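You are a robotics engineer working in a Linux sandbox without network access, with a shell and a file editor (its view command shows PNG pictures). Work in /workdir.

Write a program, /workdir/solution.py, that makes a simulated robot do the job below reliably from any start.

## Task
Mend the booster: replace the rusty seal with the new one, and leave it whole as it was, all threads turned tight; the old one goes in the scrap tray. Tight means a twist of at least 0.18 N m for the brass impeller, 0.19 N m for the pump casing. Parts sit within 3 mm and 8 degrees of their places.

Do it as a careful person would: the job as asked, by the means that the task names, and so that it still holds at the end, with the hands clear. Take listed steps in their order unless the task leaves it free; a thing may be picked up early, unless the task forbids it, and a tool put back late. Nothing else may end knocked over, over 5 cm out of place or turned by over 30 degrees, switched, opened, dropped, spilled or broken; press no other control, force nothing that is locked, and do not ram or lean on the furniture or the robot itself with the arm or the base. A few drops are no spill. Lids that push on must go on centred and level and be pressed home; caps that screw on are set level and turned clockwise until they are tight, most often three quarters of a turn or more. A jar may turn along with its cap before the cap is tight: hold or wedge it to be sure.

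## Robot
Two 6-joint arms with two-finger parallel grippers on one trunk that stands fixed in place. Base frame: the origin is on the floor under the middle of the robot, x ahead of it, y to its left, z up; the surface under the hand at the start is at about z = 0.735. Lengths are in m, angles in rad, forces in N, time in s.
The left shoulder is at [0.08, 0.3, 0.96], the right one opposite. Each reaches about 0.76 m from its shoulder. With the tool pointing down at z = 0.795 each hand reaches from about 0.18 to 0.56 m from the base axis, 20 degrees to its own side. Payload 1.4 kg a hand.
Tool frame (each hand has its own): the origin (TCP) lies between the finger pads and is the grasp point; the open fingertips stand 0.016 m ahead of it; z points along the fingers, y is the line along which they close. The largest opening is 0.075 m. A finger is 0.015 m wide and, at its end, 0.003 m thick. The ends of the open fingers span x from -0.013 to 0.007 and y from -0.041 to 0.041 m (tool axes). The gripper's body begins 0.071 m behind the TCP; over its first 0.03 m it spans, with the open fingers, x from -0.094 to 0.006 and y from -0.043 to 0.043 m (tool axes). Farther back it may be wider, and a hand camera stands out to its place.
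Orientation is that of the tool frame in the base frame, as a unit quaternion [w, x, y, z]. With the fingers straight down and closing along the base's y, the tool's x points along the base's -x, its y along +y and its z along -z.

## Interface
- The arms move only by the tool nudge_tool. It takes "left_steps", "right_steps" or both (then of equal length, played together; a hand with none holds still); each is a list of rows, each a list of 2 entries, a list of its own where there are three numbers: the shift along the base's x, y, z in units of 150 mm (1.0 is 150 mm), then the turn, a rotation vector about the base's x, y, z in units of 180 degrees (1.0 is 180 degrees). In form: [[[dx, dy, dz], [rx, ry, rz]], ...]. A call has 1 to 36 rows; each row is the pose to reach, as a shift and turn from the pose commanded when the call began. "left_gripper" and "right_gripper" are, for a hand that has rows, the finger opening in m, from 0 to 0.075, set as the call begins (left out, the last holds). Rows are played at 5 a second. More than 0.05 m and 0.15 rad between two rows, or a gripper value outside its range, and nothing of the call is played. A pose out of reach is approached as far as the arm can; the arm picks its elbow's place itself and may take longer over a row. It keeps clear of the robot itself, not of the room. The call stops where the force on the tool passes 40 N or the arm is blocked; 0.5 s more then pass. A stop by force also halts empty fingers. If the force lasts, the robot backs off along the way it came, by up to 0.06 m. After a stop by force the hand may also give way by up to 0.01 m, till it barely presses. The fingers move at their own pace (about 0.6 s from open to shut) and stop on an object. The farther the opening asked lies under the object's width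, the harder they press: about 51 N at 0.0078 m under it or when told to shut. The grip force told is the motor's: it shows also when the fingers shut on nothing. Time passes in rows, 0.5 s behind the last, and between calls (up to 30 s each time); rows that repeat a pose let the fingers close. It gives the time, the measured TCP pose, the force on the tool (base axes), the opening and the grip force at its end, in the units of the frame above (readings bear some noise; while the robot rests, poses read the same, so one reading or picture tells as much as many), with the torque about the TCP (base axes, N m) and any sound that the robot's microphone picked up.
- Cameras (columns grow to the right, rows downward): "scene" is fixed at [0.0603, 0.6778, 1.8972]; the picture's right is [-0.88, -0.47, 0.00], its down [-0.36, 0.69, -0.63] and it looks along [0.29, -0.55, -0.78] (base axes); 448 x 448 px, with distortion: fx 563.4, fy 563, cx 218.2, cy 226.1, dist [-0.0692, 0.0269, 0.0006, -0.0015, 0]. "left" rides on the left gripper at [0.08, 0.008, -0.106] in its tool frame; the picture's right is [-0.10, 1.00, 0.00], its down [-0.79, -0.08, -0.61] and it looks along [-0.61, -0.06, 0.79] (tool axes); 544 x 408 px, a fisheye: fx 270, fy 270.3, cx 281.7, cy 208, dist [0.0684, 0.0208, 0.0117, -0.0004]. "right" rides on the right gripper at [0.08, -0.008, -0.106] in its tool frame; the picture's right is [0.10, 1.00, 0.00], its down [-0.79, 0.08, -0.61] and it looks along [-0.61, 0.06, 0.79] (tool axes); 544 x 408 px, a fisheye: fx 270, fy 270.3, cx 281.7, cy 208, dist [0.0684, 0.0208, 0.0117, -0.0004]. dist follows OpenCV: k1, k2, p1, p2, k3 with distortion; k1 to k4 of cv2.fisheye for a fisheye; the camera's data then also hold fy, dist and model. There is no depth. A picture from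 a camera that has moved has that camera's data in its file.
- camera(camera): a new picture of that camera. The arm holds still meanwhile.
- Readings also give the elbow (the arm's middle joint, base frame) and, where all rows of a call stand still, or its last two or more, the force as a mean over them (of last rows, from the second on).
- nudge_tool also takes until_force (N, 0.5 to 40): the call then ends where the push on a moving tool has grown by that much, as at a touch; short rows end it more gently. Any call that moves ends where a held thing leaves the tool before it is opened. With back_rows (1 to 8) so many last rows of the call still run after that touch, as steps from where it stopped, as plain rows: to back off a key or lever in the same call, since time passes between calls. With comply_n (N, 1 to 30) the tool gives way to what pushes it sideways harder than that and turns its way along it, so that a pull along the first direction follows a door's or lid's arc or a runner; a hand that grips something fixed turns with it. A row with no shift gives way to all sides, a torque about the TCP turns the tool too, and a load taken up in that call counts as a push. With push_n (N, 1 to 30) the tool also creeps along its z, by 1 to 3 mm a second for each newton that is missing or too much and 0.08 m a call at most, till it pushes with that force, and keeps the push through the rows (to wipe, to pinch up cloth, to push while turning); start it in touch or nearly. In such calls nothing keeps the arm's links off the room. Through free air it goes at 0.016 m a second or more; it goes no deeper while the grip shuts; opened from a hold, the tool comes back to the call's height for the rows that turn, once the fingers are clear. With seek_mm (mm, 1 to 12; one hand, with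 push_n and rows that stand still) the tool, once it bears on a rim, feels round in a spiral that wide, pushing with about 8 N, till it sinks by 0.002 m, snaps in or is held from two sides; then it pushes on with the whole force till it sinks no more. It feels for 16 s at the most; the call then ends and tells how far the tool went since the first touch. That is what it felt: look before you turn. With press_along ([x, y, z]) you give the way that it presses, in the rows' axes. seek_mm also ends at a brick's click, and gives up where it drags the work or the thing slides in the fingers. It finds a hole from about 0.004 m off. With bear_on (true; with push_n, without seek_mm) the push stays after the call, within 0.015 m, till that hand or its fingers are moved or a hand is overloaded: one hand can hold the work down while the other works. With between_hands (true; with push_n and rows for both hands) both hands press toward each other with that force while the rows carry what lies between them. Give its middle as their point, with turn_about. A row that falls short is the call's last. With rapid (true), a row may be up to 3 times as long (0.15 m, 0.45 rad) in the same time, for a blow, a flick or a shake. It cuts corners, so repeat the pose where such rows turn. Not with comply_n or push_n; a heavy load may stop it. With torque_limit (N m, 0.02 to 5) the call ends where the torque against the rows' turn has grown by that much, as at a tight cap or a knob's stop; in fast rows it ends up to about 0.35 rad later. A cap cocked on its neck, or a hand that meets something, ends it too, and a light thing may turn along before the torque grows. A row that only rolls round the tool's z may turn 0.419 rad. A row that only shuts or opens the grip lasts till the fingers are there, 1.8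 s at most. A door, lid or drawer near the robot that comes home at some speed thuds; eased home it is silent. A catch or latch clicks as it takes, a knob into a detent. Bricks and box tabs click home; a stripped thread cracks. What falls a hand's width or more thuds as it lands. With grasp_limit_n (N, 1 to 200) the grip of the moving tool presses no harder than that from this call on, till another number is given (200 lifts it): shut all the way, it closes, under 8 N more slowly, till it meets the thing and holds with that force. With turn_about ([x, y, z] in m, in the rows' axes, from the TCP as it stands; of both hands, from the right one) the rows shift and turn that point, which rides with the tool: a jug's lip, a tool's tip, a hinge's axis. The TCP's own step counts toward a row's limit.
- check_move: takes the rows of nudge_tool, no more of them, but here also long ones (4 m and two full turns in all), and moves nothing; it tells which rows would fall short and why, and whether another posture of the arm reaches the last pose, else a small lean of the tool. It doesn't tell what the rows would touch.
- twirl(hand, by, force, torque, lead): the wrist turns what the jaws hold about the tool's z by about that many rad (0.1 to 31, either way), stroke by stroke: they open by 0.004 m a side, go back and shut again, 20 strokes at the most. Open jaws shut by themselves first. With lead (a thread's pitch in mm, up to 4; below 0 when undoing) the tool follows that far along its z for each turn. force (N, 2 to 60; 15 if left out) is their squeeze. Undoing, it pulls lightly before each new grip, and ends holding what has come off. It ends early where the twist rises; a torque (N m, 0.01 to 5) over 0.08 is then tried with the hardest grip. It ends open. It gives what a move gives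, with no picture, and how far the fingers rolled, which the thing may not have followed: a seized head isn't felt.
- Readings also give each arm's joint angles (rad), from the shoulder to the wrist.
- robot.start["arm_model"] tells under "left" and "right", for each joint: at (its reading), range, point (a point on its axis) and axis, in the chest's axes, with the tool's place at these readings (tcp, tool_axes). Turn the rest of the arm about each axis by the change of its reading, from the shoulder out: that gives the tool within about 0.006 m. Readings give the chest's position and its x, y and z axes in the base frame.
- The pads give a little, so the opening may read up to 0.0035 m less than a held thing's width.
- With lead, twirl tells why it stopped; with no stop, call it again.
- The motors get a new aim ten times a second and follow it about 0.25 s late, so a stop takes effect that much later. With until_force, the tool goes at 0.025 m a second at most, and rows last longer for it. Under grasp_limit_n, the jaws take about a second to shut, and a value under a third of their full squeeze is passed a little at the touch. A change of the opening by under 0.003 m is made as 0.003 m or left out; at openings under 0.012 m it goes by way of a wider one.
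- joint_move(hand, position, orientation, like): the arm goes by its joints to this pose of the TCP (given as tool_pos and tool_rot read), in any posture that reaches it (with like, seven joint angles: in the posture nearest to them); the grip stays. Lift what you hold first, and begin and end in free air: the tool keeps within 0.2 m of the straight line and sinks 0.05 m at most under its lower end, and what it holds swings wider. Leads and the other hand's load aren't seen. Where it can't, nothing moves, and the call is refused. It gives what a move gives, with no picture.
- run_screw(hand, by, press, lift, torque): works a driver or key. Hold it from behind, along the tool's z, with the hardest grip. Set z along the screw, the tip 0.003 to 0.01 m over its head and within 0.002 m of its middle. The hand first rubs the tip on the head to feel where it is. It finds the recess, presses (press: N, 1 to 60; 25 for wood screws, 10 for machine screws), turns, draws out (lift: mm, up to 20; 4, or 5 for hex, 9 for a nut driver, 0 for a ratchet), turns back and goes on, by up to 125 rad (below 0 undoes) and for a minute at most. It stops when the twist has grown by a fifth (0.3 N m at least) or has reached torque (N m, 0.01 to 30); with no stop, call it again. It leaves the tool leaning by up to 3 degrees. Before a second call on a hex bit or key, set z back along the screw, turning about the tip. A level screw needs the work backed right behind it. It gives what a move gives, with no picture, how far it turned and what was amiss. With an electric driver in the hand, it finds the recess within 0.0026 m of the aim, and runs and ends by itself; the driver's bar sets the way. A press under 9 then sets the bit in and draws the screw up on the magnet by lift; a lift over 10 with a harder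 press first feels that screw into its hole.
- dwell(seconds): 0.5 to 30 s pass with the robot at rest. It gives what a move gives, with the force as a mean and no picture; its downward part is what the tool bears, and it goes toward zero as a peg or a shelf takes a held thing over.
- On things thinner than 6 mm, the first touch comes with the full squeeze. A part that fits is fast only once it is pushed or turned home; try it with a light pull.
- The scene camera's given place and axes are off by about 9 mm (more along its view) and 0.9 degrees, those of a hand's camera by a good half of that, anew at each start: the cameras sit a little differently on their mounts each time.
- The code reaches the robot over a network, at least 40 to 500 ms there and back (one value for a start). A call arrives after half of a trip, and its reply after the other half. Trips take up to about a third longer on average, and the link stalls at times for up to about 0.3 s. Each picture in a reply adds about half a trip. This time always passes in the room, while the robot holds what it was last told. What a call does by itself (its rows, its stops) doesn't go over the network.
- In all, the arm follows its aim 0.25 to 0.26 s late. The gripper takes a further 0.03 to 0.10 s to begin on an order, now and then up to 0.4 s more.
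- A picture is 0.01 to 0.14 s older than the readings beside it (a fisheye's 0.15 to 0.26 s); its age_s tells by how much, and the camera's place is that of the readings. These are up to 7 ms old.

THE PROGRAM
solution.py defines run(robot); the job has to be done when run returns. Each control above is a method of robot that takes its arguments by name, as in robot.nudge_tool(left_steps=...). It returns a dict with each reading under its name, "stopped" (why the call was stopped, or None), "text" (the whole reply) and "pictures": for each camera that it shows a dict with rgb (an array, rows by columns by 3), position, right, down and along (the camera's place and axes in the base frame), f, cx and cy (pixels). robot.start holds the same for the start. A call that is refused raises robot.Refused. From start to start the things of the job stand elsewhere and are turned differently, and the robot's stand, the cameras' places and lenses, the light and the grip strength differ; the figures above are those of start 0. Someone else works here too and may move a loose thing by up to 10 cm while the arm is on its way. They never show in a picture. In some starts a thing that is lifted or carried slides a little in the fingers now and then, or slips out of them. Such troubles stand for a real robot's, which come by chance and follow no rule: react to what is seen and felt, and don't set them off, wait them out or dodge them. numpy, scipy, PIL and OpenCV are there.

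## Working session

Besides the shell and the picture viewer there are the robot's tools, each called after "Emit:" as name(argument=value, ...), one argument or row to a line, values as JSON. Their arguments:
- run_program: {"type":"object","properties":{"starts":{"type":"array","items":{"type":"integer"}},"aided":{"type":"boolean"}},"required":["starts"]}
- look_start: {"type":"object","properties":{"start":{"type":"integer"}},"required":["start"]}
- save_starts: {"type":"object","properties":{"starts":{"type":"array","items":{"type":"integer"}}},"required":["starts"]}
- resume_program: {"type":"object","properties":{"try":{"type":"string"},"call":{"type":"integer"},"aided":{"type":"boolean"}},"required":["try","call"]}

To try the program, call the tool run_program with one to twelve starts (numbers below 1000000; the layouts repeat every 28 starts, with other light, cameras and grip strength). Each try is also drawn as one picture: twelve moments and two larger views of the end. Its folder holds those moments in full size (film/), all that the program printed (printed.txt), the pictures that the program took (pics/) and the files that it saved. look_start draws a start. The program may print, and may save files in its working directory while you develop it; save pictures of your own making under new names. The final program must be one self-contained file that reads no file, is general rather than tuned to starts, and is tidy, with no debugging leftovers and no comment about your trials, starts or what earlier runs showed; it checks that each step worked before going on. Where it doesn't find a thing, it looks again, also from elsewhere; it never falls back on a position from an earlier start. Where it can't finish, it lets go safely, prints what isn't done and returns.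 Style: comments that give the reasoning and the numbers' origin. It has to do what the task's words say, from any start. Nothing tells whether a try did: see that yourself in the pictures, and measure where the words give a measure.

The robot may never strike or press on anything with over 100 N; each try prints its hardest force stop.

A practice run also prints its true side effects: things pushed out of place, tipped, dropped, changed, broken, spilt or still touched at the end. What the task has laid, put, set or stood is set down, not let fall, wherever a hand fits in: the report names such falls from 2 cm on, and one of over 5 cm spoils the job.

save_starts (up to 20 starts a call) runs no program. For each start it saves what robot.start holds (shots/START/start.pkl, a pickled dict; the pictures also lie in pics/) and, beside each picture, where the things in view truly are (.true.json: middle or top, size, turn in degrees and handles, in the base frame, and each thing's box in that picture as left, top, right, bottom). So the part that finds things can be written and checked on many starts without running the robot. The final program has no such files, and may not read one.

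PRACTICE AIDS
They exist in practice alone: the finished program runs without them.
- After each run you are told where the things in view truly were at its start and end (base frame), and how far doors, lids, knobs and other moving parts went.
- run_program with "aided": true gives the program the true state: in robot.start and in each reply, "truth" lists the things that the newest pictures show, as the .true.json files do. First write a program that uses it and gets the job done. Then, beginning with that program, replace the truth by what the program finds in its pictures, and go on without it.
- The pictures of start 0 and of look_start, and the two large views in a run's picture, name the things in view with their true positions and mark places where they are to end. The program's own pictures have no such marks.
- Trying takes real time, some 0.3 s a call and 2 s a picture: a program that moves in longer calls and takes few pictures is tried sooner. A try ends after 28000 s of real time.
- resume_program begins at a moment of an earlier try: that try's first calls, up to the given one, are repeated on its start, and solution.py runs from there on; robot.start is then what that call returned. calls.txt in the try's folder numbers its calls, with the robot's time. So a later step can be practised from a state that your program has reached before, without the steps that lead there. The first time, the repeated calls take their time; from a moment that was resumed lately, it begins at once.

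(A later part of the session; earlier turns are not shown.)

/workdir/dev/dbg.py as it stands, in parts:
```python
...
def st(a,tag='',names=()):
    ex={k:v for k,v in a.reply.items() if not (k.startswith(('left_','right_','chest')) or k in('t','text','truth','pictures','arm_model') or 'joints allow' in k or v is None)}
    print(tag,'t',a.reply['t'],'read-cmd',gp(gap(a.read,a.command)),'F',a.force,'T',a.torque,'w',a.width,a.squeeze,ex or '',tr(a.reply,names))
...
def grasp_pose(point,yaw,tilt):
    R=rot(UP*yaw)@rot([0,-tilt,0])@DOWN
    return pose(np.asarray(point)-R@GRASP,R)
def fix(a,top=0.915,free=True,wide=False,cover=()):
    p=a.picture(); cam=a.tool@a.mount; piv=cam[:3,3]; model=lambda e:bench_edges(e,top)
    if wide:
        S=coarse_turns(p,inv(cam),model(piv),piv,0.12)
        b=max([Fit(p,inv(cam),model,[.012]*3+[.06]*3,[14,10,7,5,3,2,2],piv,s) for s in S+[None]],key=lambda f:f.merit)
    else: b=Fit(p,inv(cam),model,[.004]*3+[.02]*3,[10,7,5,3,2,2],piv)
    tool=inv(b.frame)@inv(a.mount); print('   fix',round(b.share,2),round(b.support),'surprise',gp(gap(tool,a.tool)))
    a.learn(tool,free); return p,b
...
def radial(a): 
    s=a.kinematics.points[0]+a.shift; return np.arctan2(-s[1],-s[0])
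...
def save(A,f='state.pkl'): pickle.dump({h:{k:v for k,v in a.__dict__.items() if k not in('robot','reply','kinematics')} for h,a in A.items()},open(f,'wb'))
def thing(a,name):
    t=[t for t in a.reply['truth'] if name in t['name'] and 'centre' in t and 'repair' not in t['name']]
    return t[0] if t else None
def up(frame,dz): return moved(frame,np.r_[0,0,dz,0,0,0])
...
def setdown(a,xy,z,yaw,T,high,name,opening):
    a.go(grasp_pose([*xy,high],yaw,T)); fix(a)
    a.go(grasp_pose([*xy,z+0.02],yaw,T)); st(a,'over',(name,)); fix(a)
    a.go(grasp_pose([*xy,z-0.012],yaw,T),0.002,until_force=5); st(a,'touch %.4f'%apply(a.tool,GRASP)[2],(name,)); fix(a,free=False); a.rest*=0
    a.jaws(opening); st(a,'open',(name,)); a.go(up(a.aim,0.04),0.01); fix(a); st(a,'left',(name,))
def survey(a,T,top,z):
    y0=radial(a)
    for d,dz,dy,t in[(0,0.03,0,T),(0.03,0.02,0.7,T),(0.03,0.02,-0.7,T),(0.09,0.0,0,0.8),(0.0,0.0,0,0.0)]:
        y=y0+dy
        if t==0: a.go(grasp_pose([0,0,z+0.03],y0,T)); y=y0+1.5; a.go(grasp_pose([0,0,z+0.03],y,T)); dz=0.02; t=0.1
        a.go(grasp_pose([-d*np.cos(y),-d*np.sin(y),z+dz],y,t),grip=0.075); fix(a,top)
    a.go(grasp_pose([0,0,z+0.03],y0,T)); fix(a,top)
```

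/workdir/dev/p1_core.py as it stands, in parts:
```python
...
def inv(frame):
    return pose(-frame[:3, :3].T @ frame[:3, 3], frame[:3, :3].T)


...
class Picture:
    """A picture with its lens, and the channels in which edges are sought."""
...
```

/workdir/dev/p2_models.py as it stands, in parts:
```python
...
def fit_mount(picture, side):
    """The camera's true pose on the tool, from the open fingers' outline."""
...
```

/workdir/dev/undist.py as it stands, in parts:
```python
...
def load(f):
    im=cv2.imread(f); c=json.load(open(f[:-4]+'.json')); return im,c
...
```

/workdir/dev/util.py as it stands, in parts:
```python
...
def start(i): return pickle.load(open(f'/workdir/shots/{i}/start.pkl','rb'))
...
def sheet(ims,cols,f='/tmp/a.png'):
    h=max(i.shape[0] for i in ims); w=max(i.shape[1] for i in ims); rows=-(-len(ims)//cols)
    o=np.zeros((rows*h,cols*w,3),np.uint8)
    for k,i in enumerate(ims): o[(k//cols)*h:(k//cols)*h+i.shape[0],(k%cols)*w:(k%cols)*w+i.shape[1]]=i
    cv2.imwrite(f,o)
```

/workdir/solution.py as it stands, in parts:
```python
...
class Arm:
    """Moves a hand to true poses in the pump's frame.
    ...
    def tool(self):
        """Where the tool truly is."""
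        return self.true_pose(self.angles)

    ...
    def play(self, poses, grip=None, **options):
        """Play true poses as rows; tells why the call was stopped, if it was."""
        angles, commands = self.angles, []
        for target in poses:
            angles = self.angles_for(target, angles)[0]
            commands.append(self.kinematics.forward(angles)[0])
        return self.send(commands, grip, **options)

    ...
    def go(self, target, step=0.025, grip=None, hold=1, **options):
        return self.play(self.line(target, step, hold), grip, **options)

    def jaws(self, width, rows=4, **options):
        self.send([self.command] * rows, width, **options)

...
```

View /workdir/start0/pics/000_scene.png

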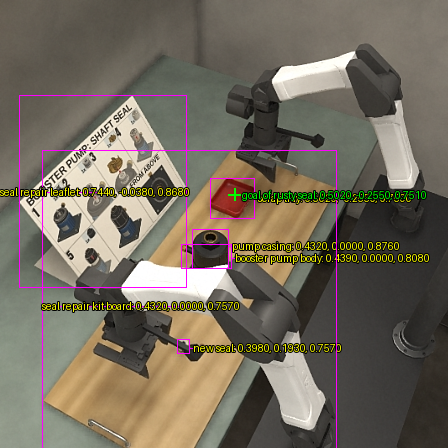

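```bash
cd /workdir; ls runs/007_start0; tail -30 runs/007_start0/printed.txt; tail -12 runs/007_start0/calls.txt; cat start0/pics/000_left.true.json 2>/dev/null | head -50; cat shots/0/pics/000_scene.true.json
```

```text
calls.txt
film
film.png
pics
printed.txt
solution.py
state.pkl
left t 115.4 read-cmd [ 0.2 -0.1 -4.7] [0.1 0.1 0. ] F [-0.5  0.6 -0.4] T [-0.05 -0.04 -0.03] w 0.0647 0.1  pump casing [0.499, 0.299, 0.783] y-31.0 t0
   fix 0.93 198 surprise [ 0.1  0.4 -3.8] [0.8 0.4 0.1]
   fix 0.91 223 surprise [-0.5 -1.  -0.4] [ 0.  -0.3  0.2]
   fix 0.96 242 surprise [ 1.1 -0.2  1.9] [-0.1  0.2 -0.1]
   fix 0.94 261 surprise [-1.3  1.8 -0.4] [ 0.3 -0.2 -0.3]
   fix 0.18 39 surprise [ 5.8 -4.7 -7. ] [-0.5  2.8  0.8]
   fix 0.93 201 surprise [-4.1  3.7  6.2] [ 0.2 -2.5 -0.6]
   fix 0.94 192 surprise [-0.5 -1.2  0.3] [ 0.1 -0.1 -0.2]
at t 143.4 read-cmd [-1.1 -0.3  1.6] [ 0.1 -0.7  0.1] F [-0.4  0.   0.8] T [0.02 0.02 0.  ] w 0.0748 0.1  white diffuser [0.432, 0.001, 0.863] y-90.0 t0
shut t 146.4 read-cmd [-0.3  0.3 -1.5] [ 0.2 -0.5  0.1] F [-0.4 -1.3  1. ] T [0.02 0.01 0.03] w 0.0602 12.9  white diffuser [0.431, -0.001, 0.863] y-90.0 t0
lift t 148.4 read-cmd [-1.4  0.4 -7.6] [ 0.6 -0.  -0. ] F [ 1.9 -2.1  0.2] T [ 0.    0.   -0.02] w 0.0602 13.2  white diffuser [0.431, 0.001, 0.871] y-90.0 t1 | brass impeller [0.432, 0.0, 0.866] y-90.0 t0
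   fix 0.94 199 surprise [ 0.8  1.1 -0.5] [-0.  0.  0.]
lift t 150.7 read-cmd [-0.8 -0.  -8.3] [ 0.6  0.  -0.2] F [-1.1  1.6 -2.5] T [ 0.   -0.05  0.  ] w 0.0602 13.8  white diffuser [0.431, 0.0, 0.886] y-90.0 t1
   fix 0.95 197 surprise [-0.6  0.2 -0. ] [0.1 0.  0.1]
lift t 152.8 read-cmd [-1.4  1.4 -8.6] [ 0.7  0.2 -0. ] F [ 0.  1. -2.] T [-0.01  0.01  0.01] w 0.0602 13.1  white diffuser [0.43, 0.001, 0.901] y-90.0 t1
   fix 0.95 198 surprise [-0.5 -0.5  0.4] [ 0.   0.1 -0.1]
   fix 0.92 234 surprise [-1.8 -1.1  2.6] [-0.5 -0.1 -0. ]
over t 159.2 read-cmd [-1.5 -0.9 -0.6] [-0.  -0.1  0.1] F [ 1.1 -0.6  0.2] T [-0.01  0.04  0.03] w 0.0602 13.0  white diffuser [0.503, 0.169, 0.792] y-71.0 t0
   fix 0.77 118 surprise [2.  0.6 0.3] [ 0.3 -0.2  0.4]
touch 0.7897 t 163.0 read-cmd [0. 0. 0.] [0. 0. 0.] F [ 3.3  0.1 -0.2] T [0.   0.04 0.04] w 0.0602 13.6 {'stopped': "stopped in row 15 (left hand): the force on the tool changed by as much as was asked; the commanded pose now lies on the row's line, as far along as the tool got", 'stopped in row 15 (left hand)': "the force on the tool changed by as much as was asked; the commanded pose now lies on the row's line, as far along as the tool got"} white diffuser [0.503, 0.169, 0.771] y-71.0 t0
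   fix 0.81 118 surprise [ 0.1  1.1 -0.3] [-0.   0.2 -0.1]
open t 164.8 read-cmd [-0.5 -0.4 -0.2] [-0.1  0.2 -0.1] F [-1.1 -0.4  0.2] T [ 0.01 -0.02 -0.01] w 0.075 0.0  white diffuser [0.503, 0.169, 0.771] y-71.0 t0
   fix 0.88 138 surprise [ 0.  -0.   2.4] [-0.1 -0.3  0.1]
left t 166.6 read-cmd [-2.9  0.5 -5.8] [ 0.2  0.8 -0.1] F [-0.4 -0.6 -0.5] T [ 0.02 -0.01  0.03] w 0.075 0.0  white diffuser [0.503, 0.169, 0.771] y-71.0 t0
   fix 0.94 209 surprise [ 0.   0.8 -2.8] [ 0.2  0.1 -0.2]
   fix 0.92 221 surprise [-0.7 -1.2 -1. ] [ 0.1 -0.3  0.3]
   fix 0.95 258 surprise [ 0.6 -0.   2. ] [-0.1  0.3 -0.1]
   fix 0.89 262 surprise [ 0.3  0.9 -1.3] [ 0.2 -0.2 -0.3]
   fix 0.93 255 surprise [-3.  -0.7 -1.2] [ 0.2 -0.1  0.4]
   fix 0.93 206 surprise [2.9 1.2 1.2] [-0.4  0.1 -0.2]
98 173.4 s nudge_tool
99 173.5 s camera
100 177.4 s nudge_tool
101 177.5 s camera
102 180.2 s nudge_tool
103 180.3 s camera
104 182.2 s nudge_tool
105 186.4 s nudge_tool
106 188.1 s nudge_tool
107 188.2 s camera
108 192.3 s nudge_tool
109 192.4 s camera
{"time_s": 0.0, "things": [{"name": "new seal", "centre": [0.398, 0.193, 0.757], "size": [0.026, 0.026, 0.02], "yaw": 146.0, "tilt": 0, "foot_top_z": [0.747, 0.767], "box": [177, 339, 189, 353]}, {"name": "pump casing", "centre": [0.432, 0.0, 0.876], "size": [0.08, 0.08, 0.072], "yaw": -90.0, "tilt": 0, "foot_top_z": [0.84, 0.912], "box": [192, 229, 228, 268]}, {"name": "scrap tray", "top": [0.502, -0.255, 0.751], "size": [0.104, 0.084], "yaw": -90.0}, {"name": "scrap tray", "centre": [0.502, -0.255, 0.759], "size": [0.11, 0.09, 0.024], "yaw": -90.0, "tilt": 0, "foot_top_z": [0.747, 0.771], "box": [210, 178, 254, 218]}, {"name": "booster pump body", "centre": [0.439, 0.0, 0.808], "size": [0.13, 0.134, 0.123], "yaw": -90.0, "tilt": 0, "foot_top_z": [0.747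, 0.87], "box": [181, 244, 231, 268]}, {"name": "seal repair kit board", "centre": [0.432, 0.0, 0.757], "size": [0.88, 0.33, 0.045], "yaw": -90.0, "tilt": 0, "foot_top_z": [0.735, 0.78], "box": [42, 150, 336, 459]}, {"name": "seal repair leaflet", "centre": [0.744, -0.038, 0.868], "size": [0.42, 0.193, 0.265], "yaw": -91.0, "tilt": 0, "foot_top_z": [0.735, 1.0], "box": [19, 95, 186, 287]}]}
```

```bash
cd /workdir; ls runs/007_start0/pics | tail -24; python3 -c "
import sys; sys.path.insert(0,'dev')
from util import *
fs=sorted(glob.glob('runs/007_start0/pics/*_left.png'))[-6:]
sheet([cv2.imread(f) for f in fs],3)
print(fs)"
```

```text
103_left.json
103_left.png
106_left.json
106_left.png
109_left.json
109_left.png
111_left.json
111_left.png
114_left.json
114_left.png
117_left.json
117_left.png
120_left.json
120_left.png
123_left.json
123_left.png
125_left.json
125_left.png
127_left.json
127_left.png
132_left.json
132_left.png
134_left.json
134_left.png
['runs/007_start0/pics/120_left.png', 'runs/007_start0/pics/123_left.png', 'runs/007_start0/pics/125_left.png', 'runs/007_start0/pics/127_left.png', 'runs/007_start0/pics/132_left.png', 'runs/007_start0/pics/134_left.png']
```

View /tmp/a.png

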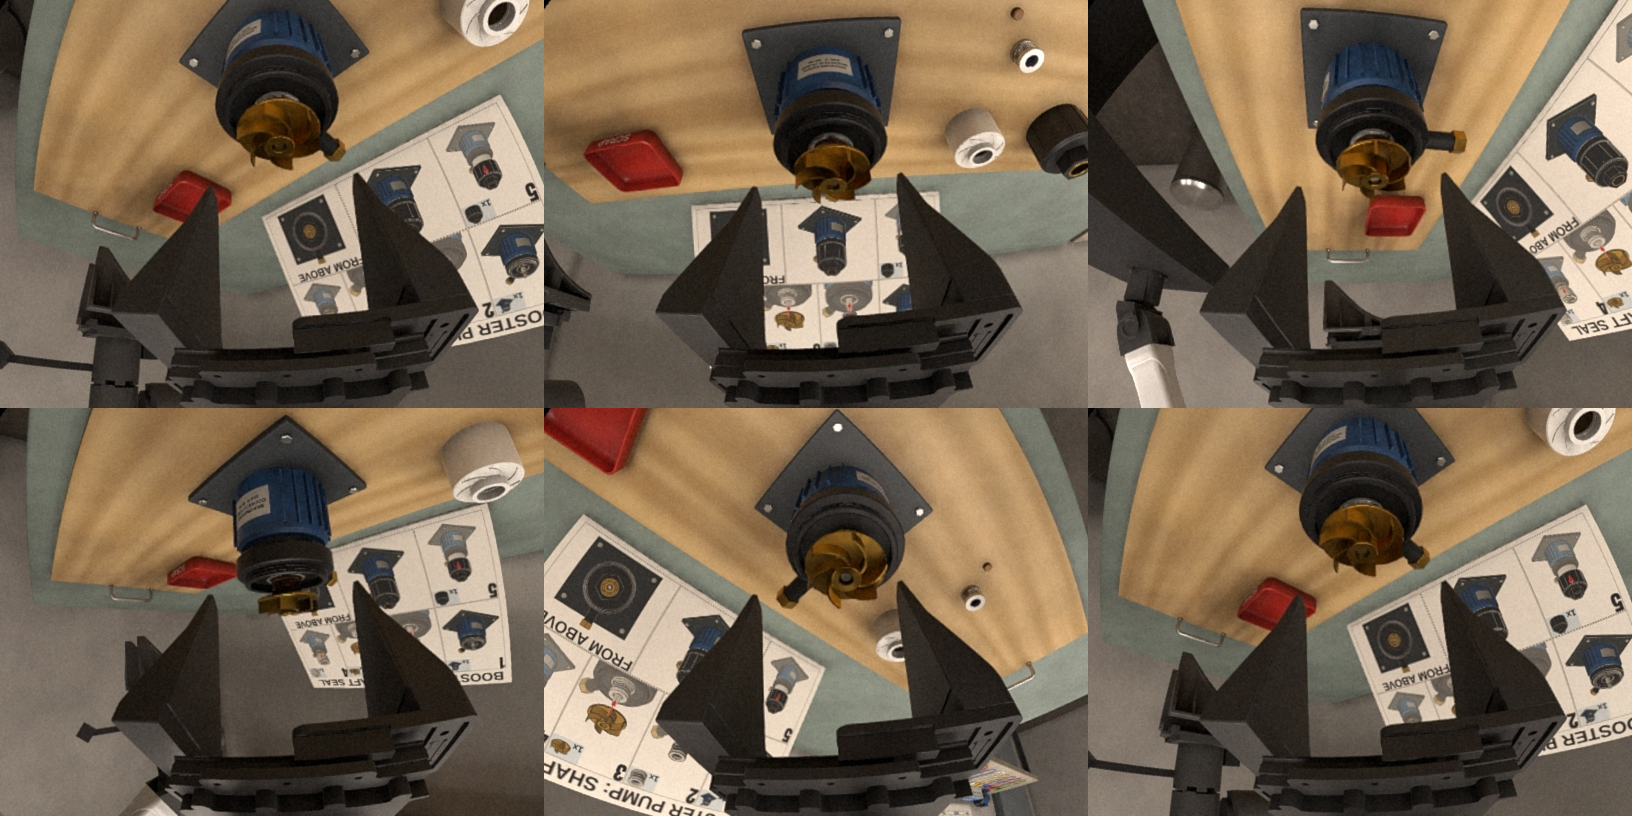

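```bash
cd /workdir; cat > dev/mk.sh <<'EOF'
#!/bin/bash
# mk.sh experiment.py [state.pkl]
cd /workdir; for f in dev/p[1-4]_*.py dev/dbg.py $1; do cat $f; echo; echo; done > solution.py
if [ -n "$2" ]; then echo "STATE='$(base64 -w0 $2)'" >> solution.py; fi
EOF
cat >> dev/dbg.py <<'EOF'
def resume(robot):
    import base64
    S=pickle.loads(base64.b64decode(STATE)); A={}
    for h in('left','right'):
        a=A[h]=Arm(robot,h); a.__dict__.update(S[h])
    return A
EOF
cat > /tmp/e2.py <<'EOF'
def run(robot):
    print([k for k in robot.start.keys()])
    A=resume(robot); a=A['left']; b=A['right']; T=np.radians(22); y0=radial(a); D=np.radians; N=('imp',)
    fix(a,0.875)
    a.go(grasp_pose([0,0,0.90],D(-100),T),grip=0.07); fix(a,0.875)
    z=0.867
    for k in range(9):
        a.go(grasp_pose([0,0,z],D(-100),T),0.01); fix(a,0.875); st(a,'down',N)
        a.jaws(0,grasp_limit_n=30); st(a,'shut',N)
        m=17; span=D(120)
        a.play([grasp_pose([0,0,z+0.001+0.002*span*i/m/6.283],D(-100)+span*i/m,T) for i in range(1,m+1)]); fix(a,0.875,free=False); a.rest*=0; st(a,'turn',N+('body',))
        z0=a.tool[2,3]; base=a.aim
        a.go(up(base,0.012),0.003); fix(a,0.89,free=False); a.rest*=0; st(a,'pull %.1f'%((a.tool[2,3]-z0)*1000),N)
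        t=thing(a,'imp')
        if t['centre'][2]>0.866+0.004+0.002*(k+1)/3: break
        z=t['centre'][2]+0.001
        a.go(base,0.004); a.jaws(0.07); st(a,'open',N)
        a.play([grasp_pose([0,0,z+0.002],D(-100)+span*(1-i/m),T) for i in range(0,m+1)])
    save(A)
EOF
dev/mk.sh /tmp/e2.py runs/007_start0/state.pkl
```

```text
(no output)
```

Emit:
resume_program(
  try="007_start0",
  call=109,
  aided=true,
)

```text
start 0: the program ran to its end; ended at 340 s after 90 calls; force stops 0; side effects: bp impeller is still touched; picture: runs/008_start0/film.png
truly, at the start (base frame, m): new seal middle [0.398, 0.193, 0.757], turned 146.0 degrees; pump casing middle [0.432, 0.0, 0.876], turned -90.0 degrees; scrap tray top [0.502, -0.255, 0.751], turned -90.0 degrees; scrap tray middle [0.502, -0.255, 0.759], turned -90.0 degrees; booster pump body middle [0.439, 0.0, 0.808], turned -90.0 degrees; seal repair kit board middle [0.432, 0.0, 0.757], turned -90.0 degrees; seal repair leaflet middle [0.744, -0.038, 0.868], turned -91.0 degrees
truly, at the end (base frame, m): new seal middle [0.398, 0.193, 0.757], turned 146.0 degrees; white diffuser middle [0.503, 0.169, 0.771], turned -71.0 degrees; brass impeller middle [0.43, 0.001, 0.877], turned -85.0 degrees; pump casing middle [0.499, 0.299, 0.783], turned -31.0 degrees; rusty seal middle [0.432, 0.0, 0.849], turned -90.0 degrees; scrap tray top [0.502, -0.255, 0.751], turned -90.0 degrees; booster pump body middle [0.439, 0.0, 0.808], turned -90.0 degrees; seal repair kit board middle [0.432, 0.0, 0.757], turned -90.0 degrees; scrap tray middle [0.502, -0.255, 0.759], turned -90.0 degrees; seal repair leaflet middle [0.744, -0.038, 0.868], turned -91.0 degrees
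0.868] y-85.0 t0
   fix 0.85 161 surprise [-0.8 -0.4 -1.4] [-0.  -0.4  0.1]
turn t 304.5 read-cmd [ 0.8  0.8 -0.6] [ 0.1 -0.2 -1.4] F [-0.7  0.4 -1.3] T [ 0.56  0.31 -0.07] w 0.0501 30.8  brass impeller [0.432, 0.0, 0.869] y34.0 t0 | booster pump body [0.439, 0.0, 0.808] y-90.0 t0
   fix 0.85 161 surprise [ 0.  -0.1 -1.2] [ 0.1 -0.4  0.4]
pull 0.5 t 306.5 read-cmd [  1.    0.4 -12. ] [ 0.2  0.1 -0.3] F [-1.9  2.3 -4.4] T [-0.17 -0.18 -0.03] w 0.0498 29.9  brass impeller [0.432, 0.0, 0.869] y35.0 t0
open t 309.8 read-cmd [ 0.6  0.6 -0.6] [-0.   0.  -0.2] F [ 0.8 -1.2 -0.2] T [0.03 0.02 0.  ] w 0.07 0.0  brass impeller [0.432, 0.0, 0.869] y35.0 t0
   fix 0.92 199 surprise [1.  0.2 0.4] [0.1 0.1 0.1]
down t 315.0 read-cmd [-0.8 -0.9  2.3] [ 0.5 -0.3  0. ] F [-0.1  0.   0. ] T [ 0.04 -0.02  0.03] w 0.07 0.0  brass impeller [0.432, 0.0, 0.869] y35.0 t0
shut t 317.4 read-cmd [-0.8 -1.7  0.1] [ 0.3 -0.1 -0.5] F [ 0.7 -0.5  0.4] T [ 0.   -0.1  -0.02] w 0.0498 30.6  brass impeller [0.432, 0.0, 0.869] y35.0 t0
   fix 0.86 155 surprise [-0.8  0.1 -1.3] [ 0.1 -0.5  0.2]
turn t 321.6 read-cmd [ 2.1  0.7 -0.5] [ 0.  -0.5 -0.8] F [ 2.1 -0.7  0.1] T [ 0.17  0.01 -0.05] w 0.0498 31.0  brass impeller [0.432, 0.0, 0.869] y155.0 t0 | booster pump body [0.439, 0.0, 0.808] y-90.0 t0
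   fix 0.85 154 surprise [-0.1 -0.  -1.2] [ 0.1 -0.4  0.4]
pull 0.3 t 323.5 read-cmd [  2.5   0.9 -12.1] [ 0.1 -0.3 -0.3] F [-1.8  2.3 -3.4] T [-0.17 -0.14 -0.05] w 0.0498 30.4  brass impeller [0.432, 0.0, 0.869] y155.0 t0
open t 326.7 read-cmd [ 2.1  0.8 -0.5] [ 0.2 -0.3 -0.1] F [ 0.7 -0.7  0.7] T [ 0.01 -0.01  0.  ] w 0.07 0.0  brass impeller [0.432, 0.0, 0.869] y155.0 t0
   fix 0.93 199 surprise [0.8 0.1 0.2] [0.1 0.1 0.1]
down t 332.0 read-cmd [-1.2 -0.4  2.3] [ 0.6 -0.  -0.1] F [-0.4 -1.2 -0.4] T [0.02 0.02 0.02] w 0.07 0.0  brass impeller [0.432, 0.0, 0.869] y155.0 t0
shut t 334.2 read-cmd [-0.5 -0.7  1.2] [ 0.3 -0.  -0. ] F [ 2.  -2.5  1.6] T [0.22 0.36 0.01] w 0.0498 30.5  brass impeller [0.432, 0.0, 0.869] y155.0 t0
   fix 0.85 160 surprise [-0.8 -0.2 -0.9] [ 0.1 -0.3 -0. ]
turn t 338.2 read-cmd [1.  0.8 0.5] [-0.5 -0.3 -0.7] F [-1.2  2.2  0.3] T [ 0.01  0.02 -0.04] w 0.0498 30.3  brass impeller [0.432, 0.0, 0.87] y-85.0 t1 | booster pump body [0.439, 0.0, 0.808] y-90.0 t0
   fix 0.85 157 surprise [ 0.1 -0.1 -1.3] [ 0.2 -0.3  0.4]
pull 7.2 t 340.2 read-cmd [-0.2  1.5 -4.1] [-0.1  0.2 -0.6] F [-0.5  1.1 -1.5] T [ 0.   -0.04 -0.03] w 0.0498 30.1  brass impeller [0.43, 0.001, 0.877] y-85.0 t1
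```

```bash
cd /workdir; grep -v fix runs/008_start0/printed.txt | cut -c1-260; tail -3 runs/008_start0/calls.txt; python3 -c "
import sys; sys.path.insert(0,'dev')
from util import *
fs=sorted(glob.glob('runs/008_start0/pics/*_left.png'))[-3:]
sheet([cv2.resize(cv2.imread(f)[60:330,140:420],None,fx=2,fy=2,interpolation=cv2.INTER_CUBIC) for f in fs],3)
print(fs)"
```

```text
['stopped', 'text', 't', 'left_tool_pos', 'left_tool_rot', 'left_force', 'left_ft_torque', 'left_width', 'left_finger_force', 'left_joint angles', 'left_elbow', 'right_tool_pos', 'right_tool_rot', 'right_force', 'right_ft_torque', 'right_width', 'right_finger_
down t 198.0 read-cmd [-0.7 -1.3  2.5] [ 0.3 -0.  -0.3] F [ 0.9 -0.6  2. ] T [0.03 0.02 0.  ] w 0.0689 0.0  brass impeller [0.432, 0.0, 0.866] y-90.0 t0
shut t 200.2 read-cmd [-0.2 -1.2 -1.2] [ 0.3 -0.2 -0.4] F [ 0.3 -0.5  0.5] T [ 0.01 -0.25  0.03] w 0.0507 28.6  brass impeller [0.432, 0.0, 0.866] y-90.0 t0
turn t 204.3 read-cmd [ 2.2  1.3 -1.9] [ 0.  -0.3 -1.1] F [ 0.6 -0.9 -0.2] T [ 0.31  0.19 -0.09] w 0.0504 27.5  brass impeller [0.432, 0.0, 0.866] y30.0 t0 | booster pump body [0.439, 0.0, 0.808] y-90.0 t0
pull 0.5 t 206.2 read-cmd [  2.1   0.9 -13.2] [ 0.3  0.2 -0.5] F [ 0.3  0.6 -4.5] T [ 0.23  0.16 -0.02] w 0.0504 27.8  brass impeller [0.432, 0.0, 0.866] y31.0 t0
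open t 209.4 read-cmd [ 1.   1.3 -3. ] [ 0.2  0.2 -0.3] F [ 1.6 -1.  -0.6] T [ 0.02 -0.02  0.  ] w 0.0703 0.0  brass impeller [0.432, 0.0, 0.866] y31.0 t0
down t 214.7 read-cmd [-1.3 -0.8  2. ] [ 0.4 -0.1 -0.4] F [-1.1  0.2  0.2] T [ 0.02 -0.01  0.02] w 0.0703 0.1  brass impeller [0.432, 0.0, 0.866] y31.0 t0
shut t 217.1 read-cmd [-0.9 -0.6 -0.5] [ 0.3 -0.2 -0.4] F [0.7 0.3 0.5] T [-0.04 -0.26  0.  ] w 0.0504 29.9  brass impeller [0.432, 0.0, 0.866] y31.0 t0
turn t 221.1 read-cmd [ 0.9  0.3 -1.1] [-0.2  0.1 -1.2] F [-1.7  1.4 -0.2] T [ 0.27  0.22 -0.09] w 0.0501 29.4  brass impeller [0.432, 0.0, 0.867] y152.0 t0 | booster pump body [0.439, 0.0, 0.808] y-90.0 t0
pull 0.3 t 223.1 read-cmd [  1.2   0.2 -12.7] [ 0.   0.3 -0.4] F [-1.6  2.7 -3.9] T [-0.3  -0.29 -0.07] w 0.0501 29.4  brass impeller [0.432, 0.0, 0.867] y153.0 t0
open t 226.2 read-cmd [ 0.9  0.4 -1. ] [-0.1  0.3 -0.3] F [ 1.6 -1.7  0.2] T [ 0.01 -0.03 -0.04] w 0.0703 0.0  brass impeller [0.432, 0.0, 0.867] y153.0 t0
down t 231.5 read-cmd [-1.1 -0.7  1.9] [ 0.5 -0.1 -0.2] F [-1.   0.1  0.9] T [ 0.03 -0.01  0.02] w 0.0703 0.0  brass impeller [0.432, 0.0, 0.867] y153.0 t0
shut t 233.7 read-cmd [-1.1 -0.9  0.1] [ 0.2  0.  -0.2] F [ 2.1 -1.   1.3] T [0.06 0.29 0.  ] w 0.0501 30.0  brass impeller [0.432, 0.0, 0.867] y153.0 t0
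turn t 237.7 read-cmd [ 1.2  0.9 -0.7] [-0.2 -0.2 -1.3] F [-0.7  2.  -0.4] T [ 0.55  0.36 -0.05] w 0.0501 29.8  brass impeller [0.432, 0.0, 0.867] y-88.0 t0 | booster pump body [0.439, 0.0, 0.808] y-90.0 t0
pull 0.4 t 239.7 read-cmd [  1.5   0.8 -12.2] [-0.1 -0.1 -0.3] F [-1.3  3.7 -4.5] T [-0.18 -0.13 -0.09] w 0.0501 29.4  brass impeller [0.432, 0.0, 0.867] y-86.0 t0
open t 242.9 read-cmd [ 0.7  1.  -0.4] [-0.1  0.1 -0.4] F [-0.2  0.1  0.1] T [ 0.   -0.03  0.02] w 0.07 0.1  brass impeller [0.432, 0.0, 0.867] y-86.0 t0
down t 248.1 read-cmd [-1.4 -0.7  1.8] [ 0.4  0.  -0.1] F [-1.  -0.4  0.6] T [ 0.02 -0.02 -0.03] w 0.07 0.1  brass impeller [0.432, 0.0, 0.867] y-86.0 t0
shut t 250.3 read-cmd [-1.  -1.1  0.3] [ 0.2 -0.1 -0.2] F [ 2.5 -1.3  0.1] T [ 0.05  0.04 -0.01] w 0.0501 30.1  brass impeller [0.432, 0.0, 0.867] y-86.0 t0
turn t 254.3 read-cmd [1.5 0.7 0. ] [ 0.1 -0.6 -1.3] F [ 2.6 -3.2  0. ] T [ 0.49  0.32 -0.09] w 0.0501 29.5  brass impeller [0.432, 0.0, 0.868] y33.0 t0 | booster pump body [0.439, 0.0, 0.808] y-90.0 t0
pull 0.0 t 256.3 read-cmd [  1.8   0.8 -11.8] [ 0.1 -0.2  0.1] F [-3.9  6.2 -4.4] T [-0.42 -0.34 -0.08] w 0.0501 29.9  brass impeller [0.432, 0.0, 0.868] y34.0 t0
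open t 259.5 read-cmd [ 0.7  1.  -0.7] [ 0.1  0.1 -0.2] F [ 1.4 -0.9  0.6] T [ 0.04 -0.01  0.04] w 0.07 0.1  brass impeller [0.432, 0.0, 0.868] y34.0 t0
down t 264.8 read-cmd [-1.1 -0.1  1.9] [ 0.4 -0.   0. ] F [-0.1 -0.1  0.6] T [0.03 0.   0.03] w 0.07 0.0  brass impeller [0.432, 0.0, 0.868] y34.0 t0
shut t 267.0 read-cmd [-0.9 -0.5  1. ] [ 0.1  0.  -0.5] F [ 0.8 -0.4  1.6] T [-0.02 -0.1  -0.01] w 0.0501 30.7  brass impeller [0.432, 0.0, 0.868] y34.0 t0
turn t 271.0 read-cmd [1.  1.  0.6] [-0.1 -0.3 -1.4] F [ 0.6 -1.2 -1. ] T [ 0.63  0.36 -0.09] w 0.0501 30.4  brass impeller [0.432, 0.0, 0.868] y153.0 t0 | booster pump body [0.439, 0.0, 0.808] y-90.0 t0
pull 0.4 t 273.0 read-cmd [  0.9   0.4 -10.9] [-0.  -0.1 -0.6] F [-1.1  1.4 -4.9] T [-0.03 -0.07 -0.08] w 0.0501 30.0  brass impeller [0.432, 0.0, 0.868] y154.0 t0
open t 276.2 read-cmd [-0.4  0.7 -1.3] [ 0.   0.3 -0.3] F [ 1.1 -0.6  0.1] T [ 0.   -0.01 -0.05] w 0.07 0.0  brass impeller [0.432, 0.0, 0.868] y154.0 t0
down t 281.5 read-cmd [-1.5 -0.3  0.2] [ 0.5 -0.1 -0.1] F [-0.1 -0.4  1.3] T [0.01 0.01 0.02] w 0.07 0.1  brass impeller [0.432, 0.0, 0.868] y154.0 t0
shut t 283.7 read-cmd [-0.4 -0.   0.4] [ 0.4 -0.1 -0.3] F [-0.9  0.4 -0.1] T [ 0.09 -0.04  0.  ] w 0.0501 30.9  brass impeller [0.432, 0.0, 0.868] y155.0 t0
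turn t 287.7 read-cmd [ 0.8  1.2 -0.6] [ 0.1 -0.2 -1.2] F [-2.1  2.2 -0.8] T [ 0.63  0.29 -0.03] w 0.0501 30.3  brass impeller [0.432, 0.0, 0.868] y-86.0 t0 | booster pump body [0.439, 0.0, 0.808] y-90.0 t0
pull 0.4 t 289.7 read-cmd [  0.9   1.  -12.1] [ 0.2  0.2 -0.3] F [-3.   3.2 -5. ] T [-0.2  -0.28 -0.05] w 0.0501 30.2  brass impeller [0.432, 0.0, 0.868] y-85.0 t0
open t 292.9 read-cmd [-0.3  1.3 -1.8] [-0.1  0.1 -0.1] F [ 0.9 -0.3 -0.5] T [ 0.02 -0.03  0.01] w 0.07 0.1  brass impeller [0.432, 0.0, 0.868] y-85.0 t0
down t 298.1 read-cmd [-1.6 -0.2  2. ] [ 0.3  0.1 -0.1] F [-1.2  0.  -0.1] T [0.07 0.03 0.02] w 0.07 0.0  brass impeller [0.432, 0.0, 0.868] y-85.0 t0
shut t 300.5 read-cmd [-0.4 -0.1 -0.3] [ 0.2 -0.2 -0.2] F [ 0.2 -0.5  1. ] T [ 0.06 -0.03 -0.01] w 0.0498 30.2  brass impeller [0.432, 0.0, 0.868] y-85.0 t0
turn t 304.5 read-cmd [ 0.8  0.8 -0.6] [ 0.1 -0.2 -1.4] F [-0.7  0.4 -1.3] T [ 0.56  0.31 -0.07] w 0.0501 30.8  brass impeller [0.432, 0.0, 0.869] y34.0 t0 | booster pump body [0.439, 0.0, 0.808] y-90.0 t0
pull 0.5 t 306.5 read-cmd [  1.    0.4 -12. ] [ 0.2  0.1 -0.3] F [-1.9  2.3 -4.4] T [-0.17 -0.18 -0.03] w 0.0498 29.9  brass impeller [0.432, 0.0, 0.869] y35.0 t0
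open t 309.8 read-cmd [ 0.6  0.6 -0.6] [-0.   0.  -0.2] F [ 0.8 -1.2 -0.2] T [0.03 0.02 0.  ] w 0.07 0.0  brass impeller [0.432, 0.0, 0.869] y35.0 t0
down t 315.0 read-cmd [-0.8 -0.9  2.3] [ 0.5 -0.3  0. ] F [-0.1  0.   0. ] T [ 0.04 -0.02  0.03] w 0.07 0.0  brass impeller [0.432, 0.0, 0.869] y35.0 t0
shut t 317.4 read-cmd [-0.8 -1.7  0.1] [ 0.3 -0.1 -0.5] F [ 0.7 -0.5  0.4] T [ 0.   -0.1  -0.02] w 0.0498 30.6  brass impeller [0.432, 0.0, 0.869] y35.0 t0
turn t 321.6 read-cmd [ 2.1  0.7 -0.5] [ 0.  -0.5 -0.8] F [ 2.1 -0.7  0.1] T [ 0.17  0.01 -0.05] w 0.0498 31.0  brass impeller [0.432, 0.0, 0.869] y155.0 t0 | booster pump body [0.439, 0.0, 0.808] y-90.0 t0
pull 0.3 t 323.5 read-cmd [  2.5   0.9 -12.1] [ 0.1 -0.3 -0.3] F [-1.8  2.3 -3.4] T [-0.17 -0.14 -0.05] w 0.0498 30.4  brass impeller [0.432, 0.0, 0.869] y155.0 t0
open t 326.7 read-cmd [ 2.1  0.8 -0.5] [ 0.2 -0.3 -0.1] F [ 0.7 -0.7  0.7] T [ 0.01 -0.01  0.  ] w 0.07 0.0  brass impeller [0.432, 0.0, 0.869] y155.0 t0
down t 332.0 read-cmd [-1.2 -0.4  2.3] [ 0.6 -0.  -0.1] F [-0.4 -1.2 -0.4] T [0.02 0.02 0.02] w 0.07 0.0  brass impeller [0.432, 0.0, 0.869] y155.0 t0
shut t 334.2 read-cmd [-0.5 -0.7  1.2] [ 0.3 -0.  -0. ] F [ 2.  -2.5  1.6] T [0.22 0.36 0.01] w 0.0498 30.5  brass impeller [0.432, 0.0, 0.869] y155.0 t0
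turn t 338.2 read-cmd [1.  0.8 0.5] [-0.5 -0.3 -0.7] F [-1.2  2.2  0.3] T [ 0.01  0.02 -0.04] w 0.0498 30.3  brass impeller [0.432, 0.0, 0.87] y-85.0 t1 | booster pump body [0.439, 0.0, 0.808] y-90.0 t0
pull 7.2 t 340.2 read-cmd [-0.2  1.5 -4.1] [-0.1  0.2 -0.6] F [-0.5  1.1 -1.5] T [ 0.   -0.04 -0.03] w 0.0498 30.1  brass impeller [0.43, 0.001, 0.877] y-85.0 t1
197 338.3 s camera
198 340.2 s nudge_tool
199 340.3 s camera
['runs/008_start0/pics/230_left.png', 'runs/008_start0/pics/233_left.png', 'runs/008_start0/pics/235_left.png']
```

View /tmp/a.png

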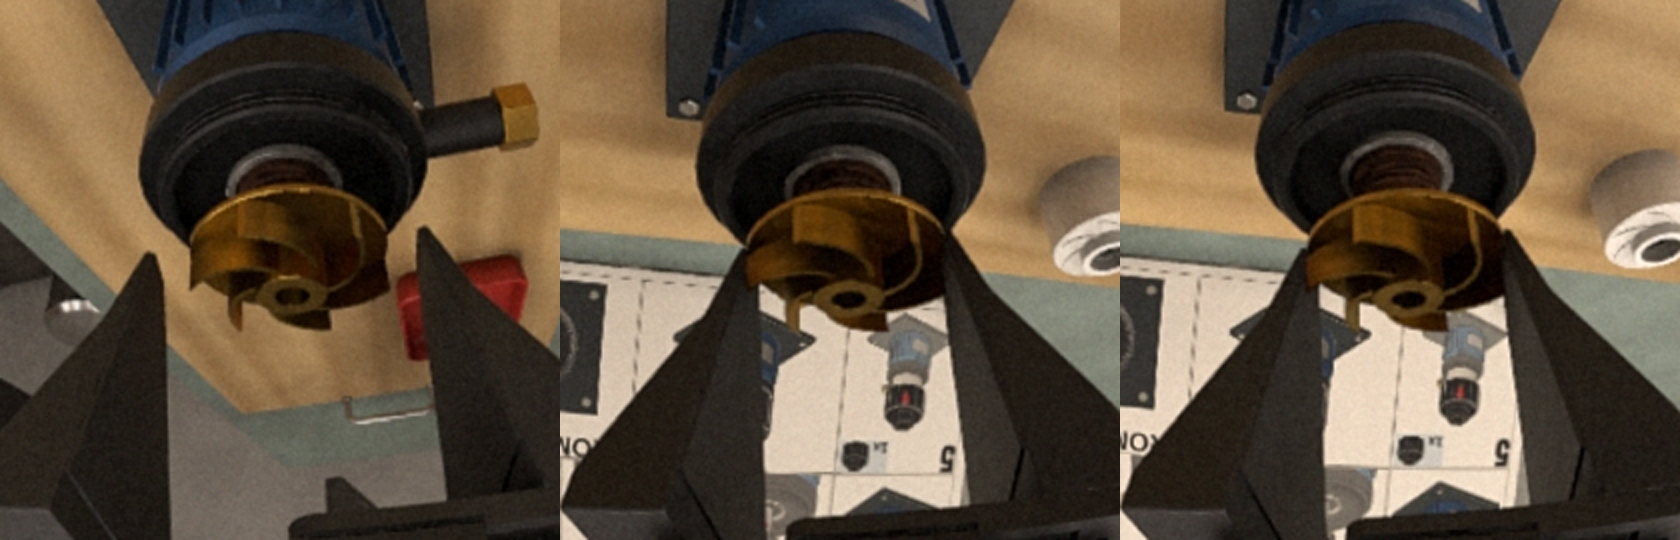

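```bash
cd /workdir; cat > /tmp/e3.py <<'EOF'
def run(robot):
    A=resume(robot); a=A['left']; b=A['right']; T=np.radians(22); y0=radial(a); D=np.radians; N=('imp',)
    a.go(up(a.aim,0.03),0.005); fix(a,0.92)
    a.go(grasp_pose([-0.02,0.10,0.91],D(-10),T)); fix(a,0.875)
    setdown(a,[-0.02,0.12],0.867-0.859+0.747+0.0036,D(-10),T,0.90,'imp',0.07)
    a.go(up(a.aim,0.03)); fix(a,0.87)
    a.go(grasp_pose([-0.04,0.19,0.80],D(-10),T)); fix(a,0.87)
    a.go(grasp_pose([-0.05,0.33,0.92],0,T)); fix(a,0.87)
    a=b; y0=radial(a); N=('rusty','body')
    a.mount=MOUNT
    a.go(grasp_pose([-0.07*np.cos(y0),-0.07*np.sin(y0),0.93],y0,T)); fix(a,0.87,wide=True)
    survey(a,T,0.87,0.88)
    a.go(grasp_pose([0,0,0.88],y0,T),grip=0.04); fix(a,0.87)
    a.go(grasp_pose([0,0,0.856],y0,T),0.005); fix(a,0.87); st(a,'down',N)
    a.jaws(0,grasp_limit_n=40); st(a,'shut',N)
    for k in range(10):
        a.go(up(a.aim,0.006),0.003); fix(a,0.9,free=False); a.rest*=0; st(a,'pull',N)
        if thing(a,'rusty')['centre'][2]>0.885: break
    save(A)
EOF
python3 - <<'EOF'
exec(open('/workdir/dev/env.py').read())
s=start(0); M=inv(fit_mount(Picture(s['pictures']['right']),-1).frame)
S=pickle.load(open('/workdir/runs/008_start0/state.pkl','rb')); print(S['right']['mount'],M)
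EOF
sed -i '/a.mount=MOUNT/d' /tmp/e3.py; dev/mk.sh /tmp/e3.py runs/008_start0/state.pkl
```

```text
[[ 0.0977 -0.7914 -0.6034  0.0813]
 [ 0.9952  0.0777  0.0592 -0.0079]
 [ 0.     -0.6063  0.7953 -0.104 ]
 [ 0.      0.      0.      1.    ]] [[ 0.0977 -0.7914 -0.6034  0.0813]
 [ 0.9952  0.0777  0.0592 -0.0079]
 [ 0.     -0.6063  0.7953 -0.104 ]
 [ 0.      0.      0.      1.    ]]
```

Emit:
resume_program(
  try="008_start0",
  call=199,
  aided=true,
)

```text
start 0: the program ran to its end; ended at 405 s after 56 calls; force stops 0; side effects: bp seal worn is still touched; picture: runs/009_start0/film.png
truly, at the start (base frame, m): new seal middle [0.398, 0.193, 0.757], turned 146.0 degrees; pump casing middle [0.432, 0.0, 0.876], turned -90.0 degrees; scrap tray top [0.502, -0.255, 0.751], turned -90.0 degrees; scrap tray middle [0.502, -0.255, 0.759], turned -90.0 degrees; booster pump body middle [0.439, 0.0, 0.808], turned -90.0 degrees; seal repair kit board middle [0.432, 0.0, 0.757], turned -90.0 degrees; seal repair leaflet middle [0.744, -0.038, 0.868], turned -91.0 degrees
truly, at the end (base frame, m): new seal middle [0.398, 0.193, 0.757], turned 146.0 degrees; white diffuser middle [0.503, 0.169, 0.771], turned -71.0 degrees; brass impeller middle [0.411, 0.12, 0.754], turned -115.0 degrees; pump casing middle [0.499, 0.299, 0.783], turned -31.0 degrees; rusty seal middle [0.43, -0.002, 0.888], turned -92.0 degrees; scrap tray top [0.502, -0.255, 0.751], turned -90.0 degrees; booster pump body middle [0.439, 0.0, 0.808], turned -90.0 degrees; seal repair kit board middle [0.432, 0.0, 0.757], turned -90.0 degrees; scrap tray middle [0.502, -0.255, 0.759], turned -90.0 degrees; seal repair leaflet middle [0.744, -0.038, 0.868], turned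 -91.0 degrees
  0.1 -0. ]
down t 390.3 read-cmd [-0.6  2.1  3.3] [ 0.4 -0.2  0.3] F [ 0.3 -1.1 -0.7] T [0.01 0.01 0.04] w 0.04 0.1  rusty seal [0.432, 0.0, 0.849] y-90.0 t0 | booster pump body [0.439, 0.0, 0.808] y-90.0 t0
shut t 392.2 read-cmd [0.2 0.9 3. ] [ 0.2 -0.3  0.1] F [-0.6 -0.4  0.4] T [ 0.   -0.03  0.  ] w 0.0246 38.4  rusty seal [0.432, 0.0, 0.849] y-91.0 t0 | booster pump body [0.439, 0.0, 0.808] y-90.0 t0
   fix 0.9 183 surprise [-0.1  0.1 -0.3] [ 0.1 -0.1 -0.1]
pull t 393.7 read-cmd [-0.2  0.6 -1.7] [ 0.1 -0.1  0.1] F [-1.4  0.8 -0.2] T [ 0.04 -0.04  0.  ] w 0.0246 38.1  rusty seal [0.432, 0.0, 0.85] y-91.0 t0 | booster pump body [0.439, 0.0, 0.808] y-90.0 t0
   fix 0.91 198 surprise [ 0.6  0.2 -0.2] [0.  0.  0.1]
pull t 395.3 read-cmd [-0.1  0.8 -4.5] [-0.   0.1  0.1] F [ 0.1  0.5 -1.1] T [ 0.01 -0.01  0.03] w 0.0246 38.9  rusty seal [0.432, 0.0, 0.853] y-91.0 t0 | booster pump body [0.439, 0.0, 0.808] y-90.0 t0
   fix 0.91 203 surprise [ 0.7  0.1 -0.5] [-0.   0.1  0.1]
pull t 396.9 read-cmd [-0.1  1.  -5.9] [-0.1  0.2  0.1] F [-0.3 -0.1 -0.5] T [ 0.02 -0.03  0.01] w 0.0246 38.2  rusty seal [0.432, 0.0, 0.858] y-92.0 t1 | booster pump body [0.439, 0.0, 0.808] y-90.0 t0
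   fix 0.89 203 surprise [ 0.4  0.4 -0.4] [-0.   0.   0.1]
pull t 398.4 read-cmd [ 0.3  0.6 -5.5] [-0.1  0.2  0.1] F [0.4 0.2 0.2] T [-0.01 -0.05  0.  ] w 0.0246 38.2  rusty seal [0.432, 0.0, 0.864] y-92.0 t1 | booster pump body [0.439, 0.0, 0.808] y-90.0 t0
   fix 0.89 209 surprise [ 0.3  0.3 -0.4] [-0.1  0.   0.1]
pull t 400.0 read-cmd [-1.3 -0.6 -5.4] [-0.3  0.6  0.1] F [-0.1  0.3 -0.6] T [ 0.01 -0.03  0.01] w 0.0246 38.1  rusty seal [0.43, -0.001, 0.87] y-92.0 t1 | booster pump body [0.439, 0.0, 0.808] y-90.0 t0
   fix 0.89 210 surprise [ 0.3  0.  -0.4] [-0.1  0.1  0.1]
pull t 401.6 read-cmd [-1.3 -0.3 -5.6] [-0.3  0.5  0.1] F [-1.  -0.4 -0.9] T [ 0.01 -0.03  0.01] w 0.0246 37.8  rusty seal [0.43, -0.001, 0.876] y-92.0 t1 | booster pump body [0.439, 0.0, 0.808] y-90.0 t0
   fix 0.9 214 surprise [-0.   0.5 -0.1] [-0.   0.   0.1]
pull t 403.2 read-cmd [-1.3 -1.1 -6.5] [-0.5  0.7  0. ] F [-0.4 -0.2 -0.6] T [ 0.01 -0.04  0.04] w 0.0246 38.3  rusty seal [0.43, -0.002, 0.881] y-92.0 t1 | booster pump body [0.439, 0.0, 0.808] y-90.0 t0
   fix 0.91 217 surprise [-0.1  0.3 -0.2] [0.1 0.  0.1]
pull t 404.8 read-cmd [-1.2 -1.  -5.6] [-0.6  0.7  0. ] F [-0.9 -0.6 -1.6] T [ 0.   -0.02  0.03] w 0.0246 38.4  rusty seal [0.43, -0.002, 0.888] y-92.0 t1 | booster pump body [0.439, 0.0, 0.808] y-90.0 t0
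```

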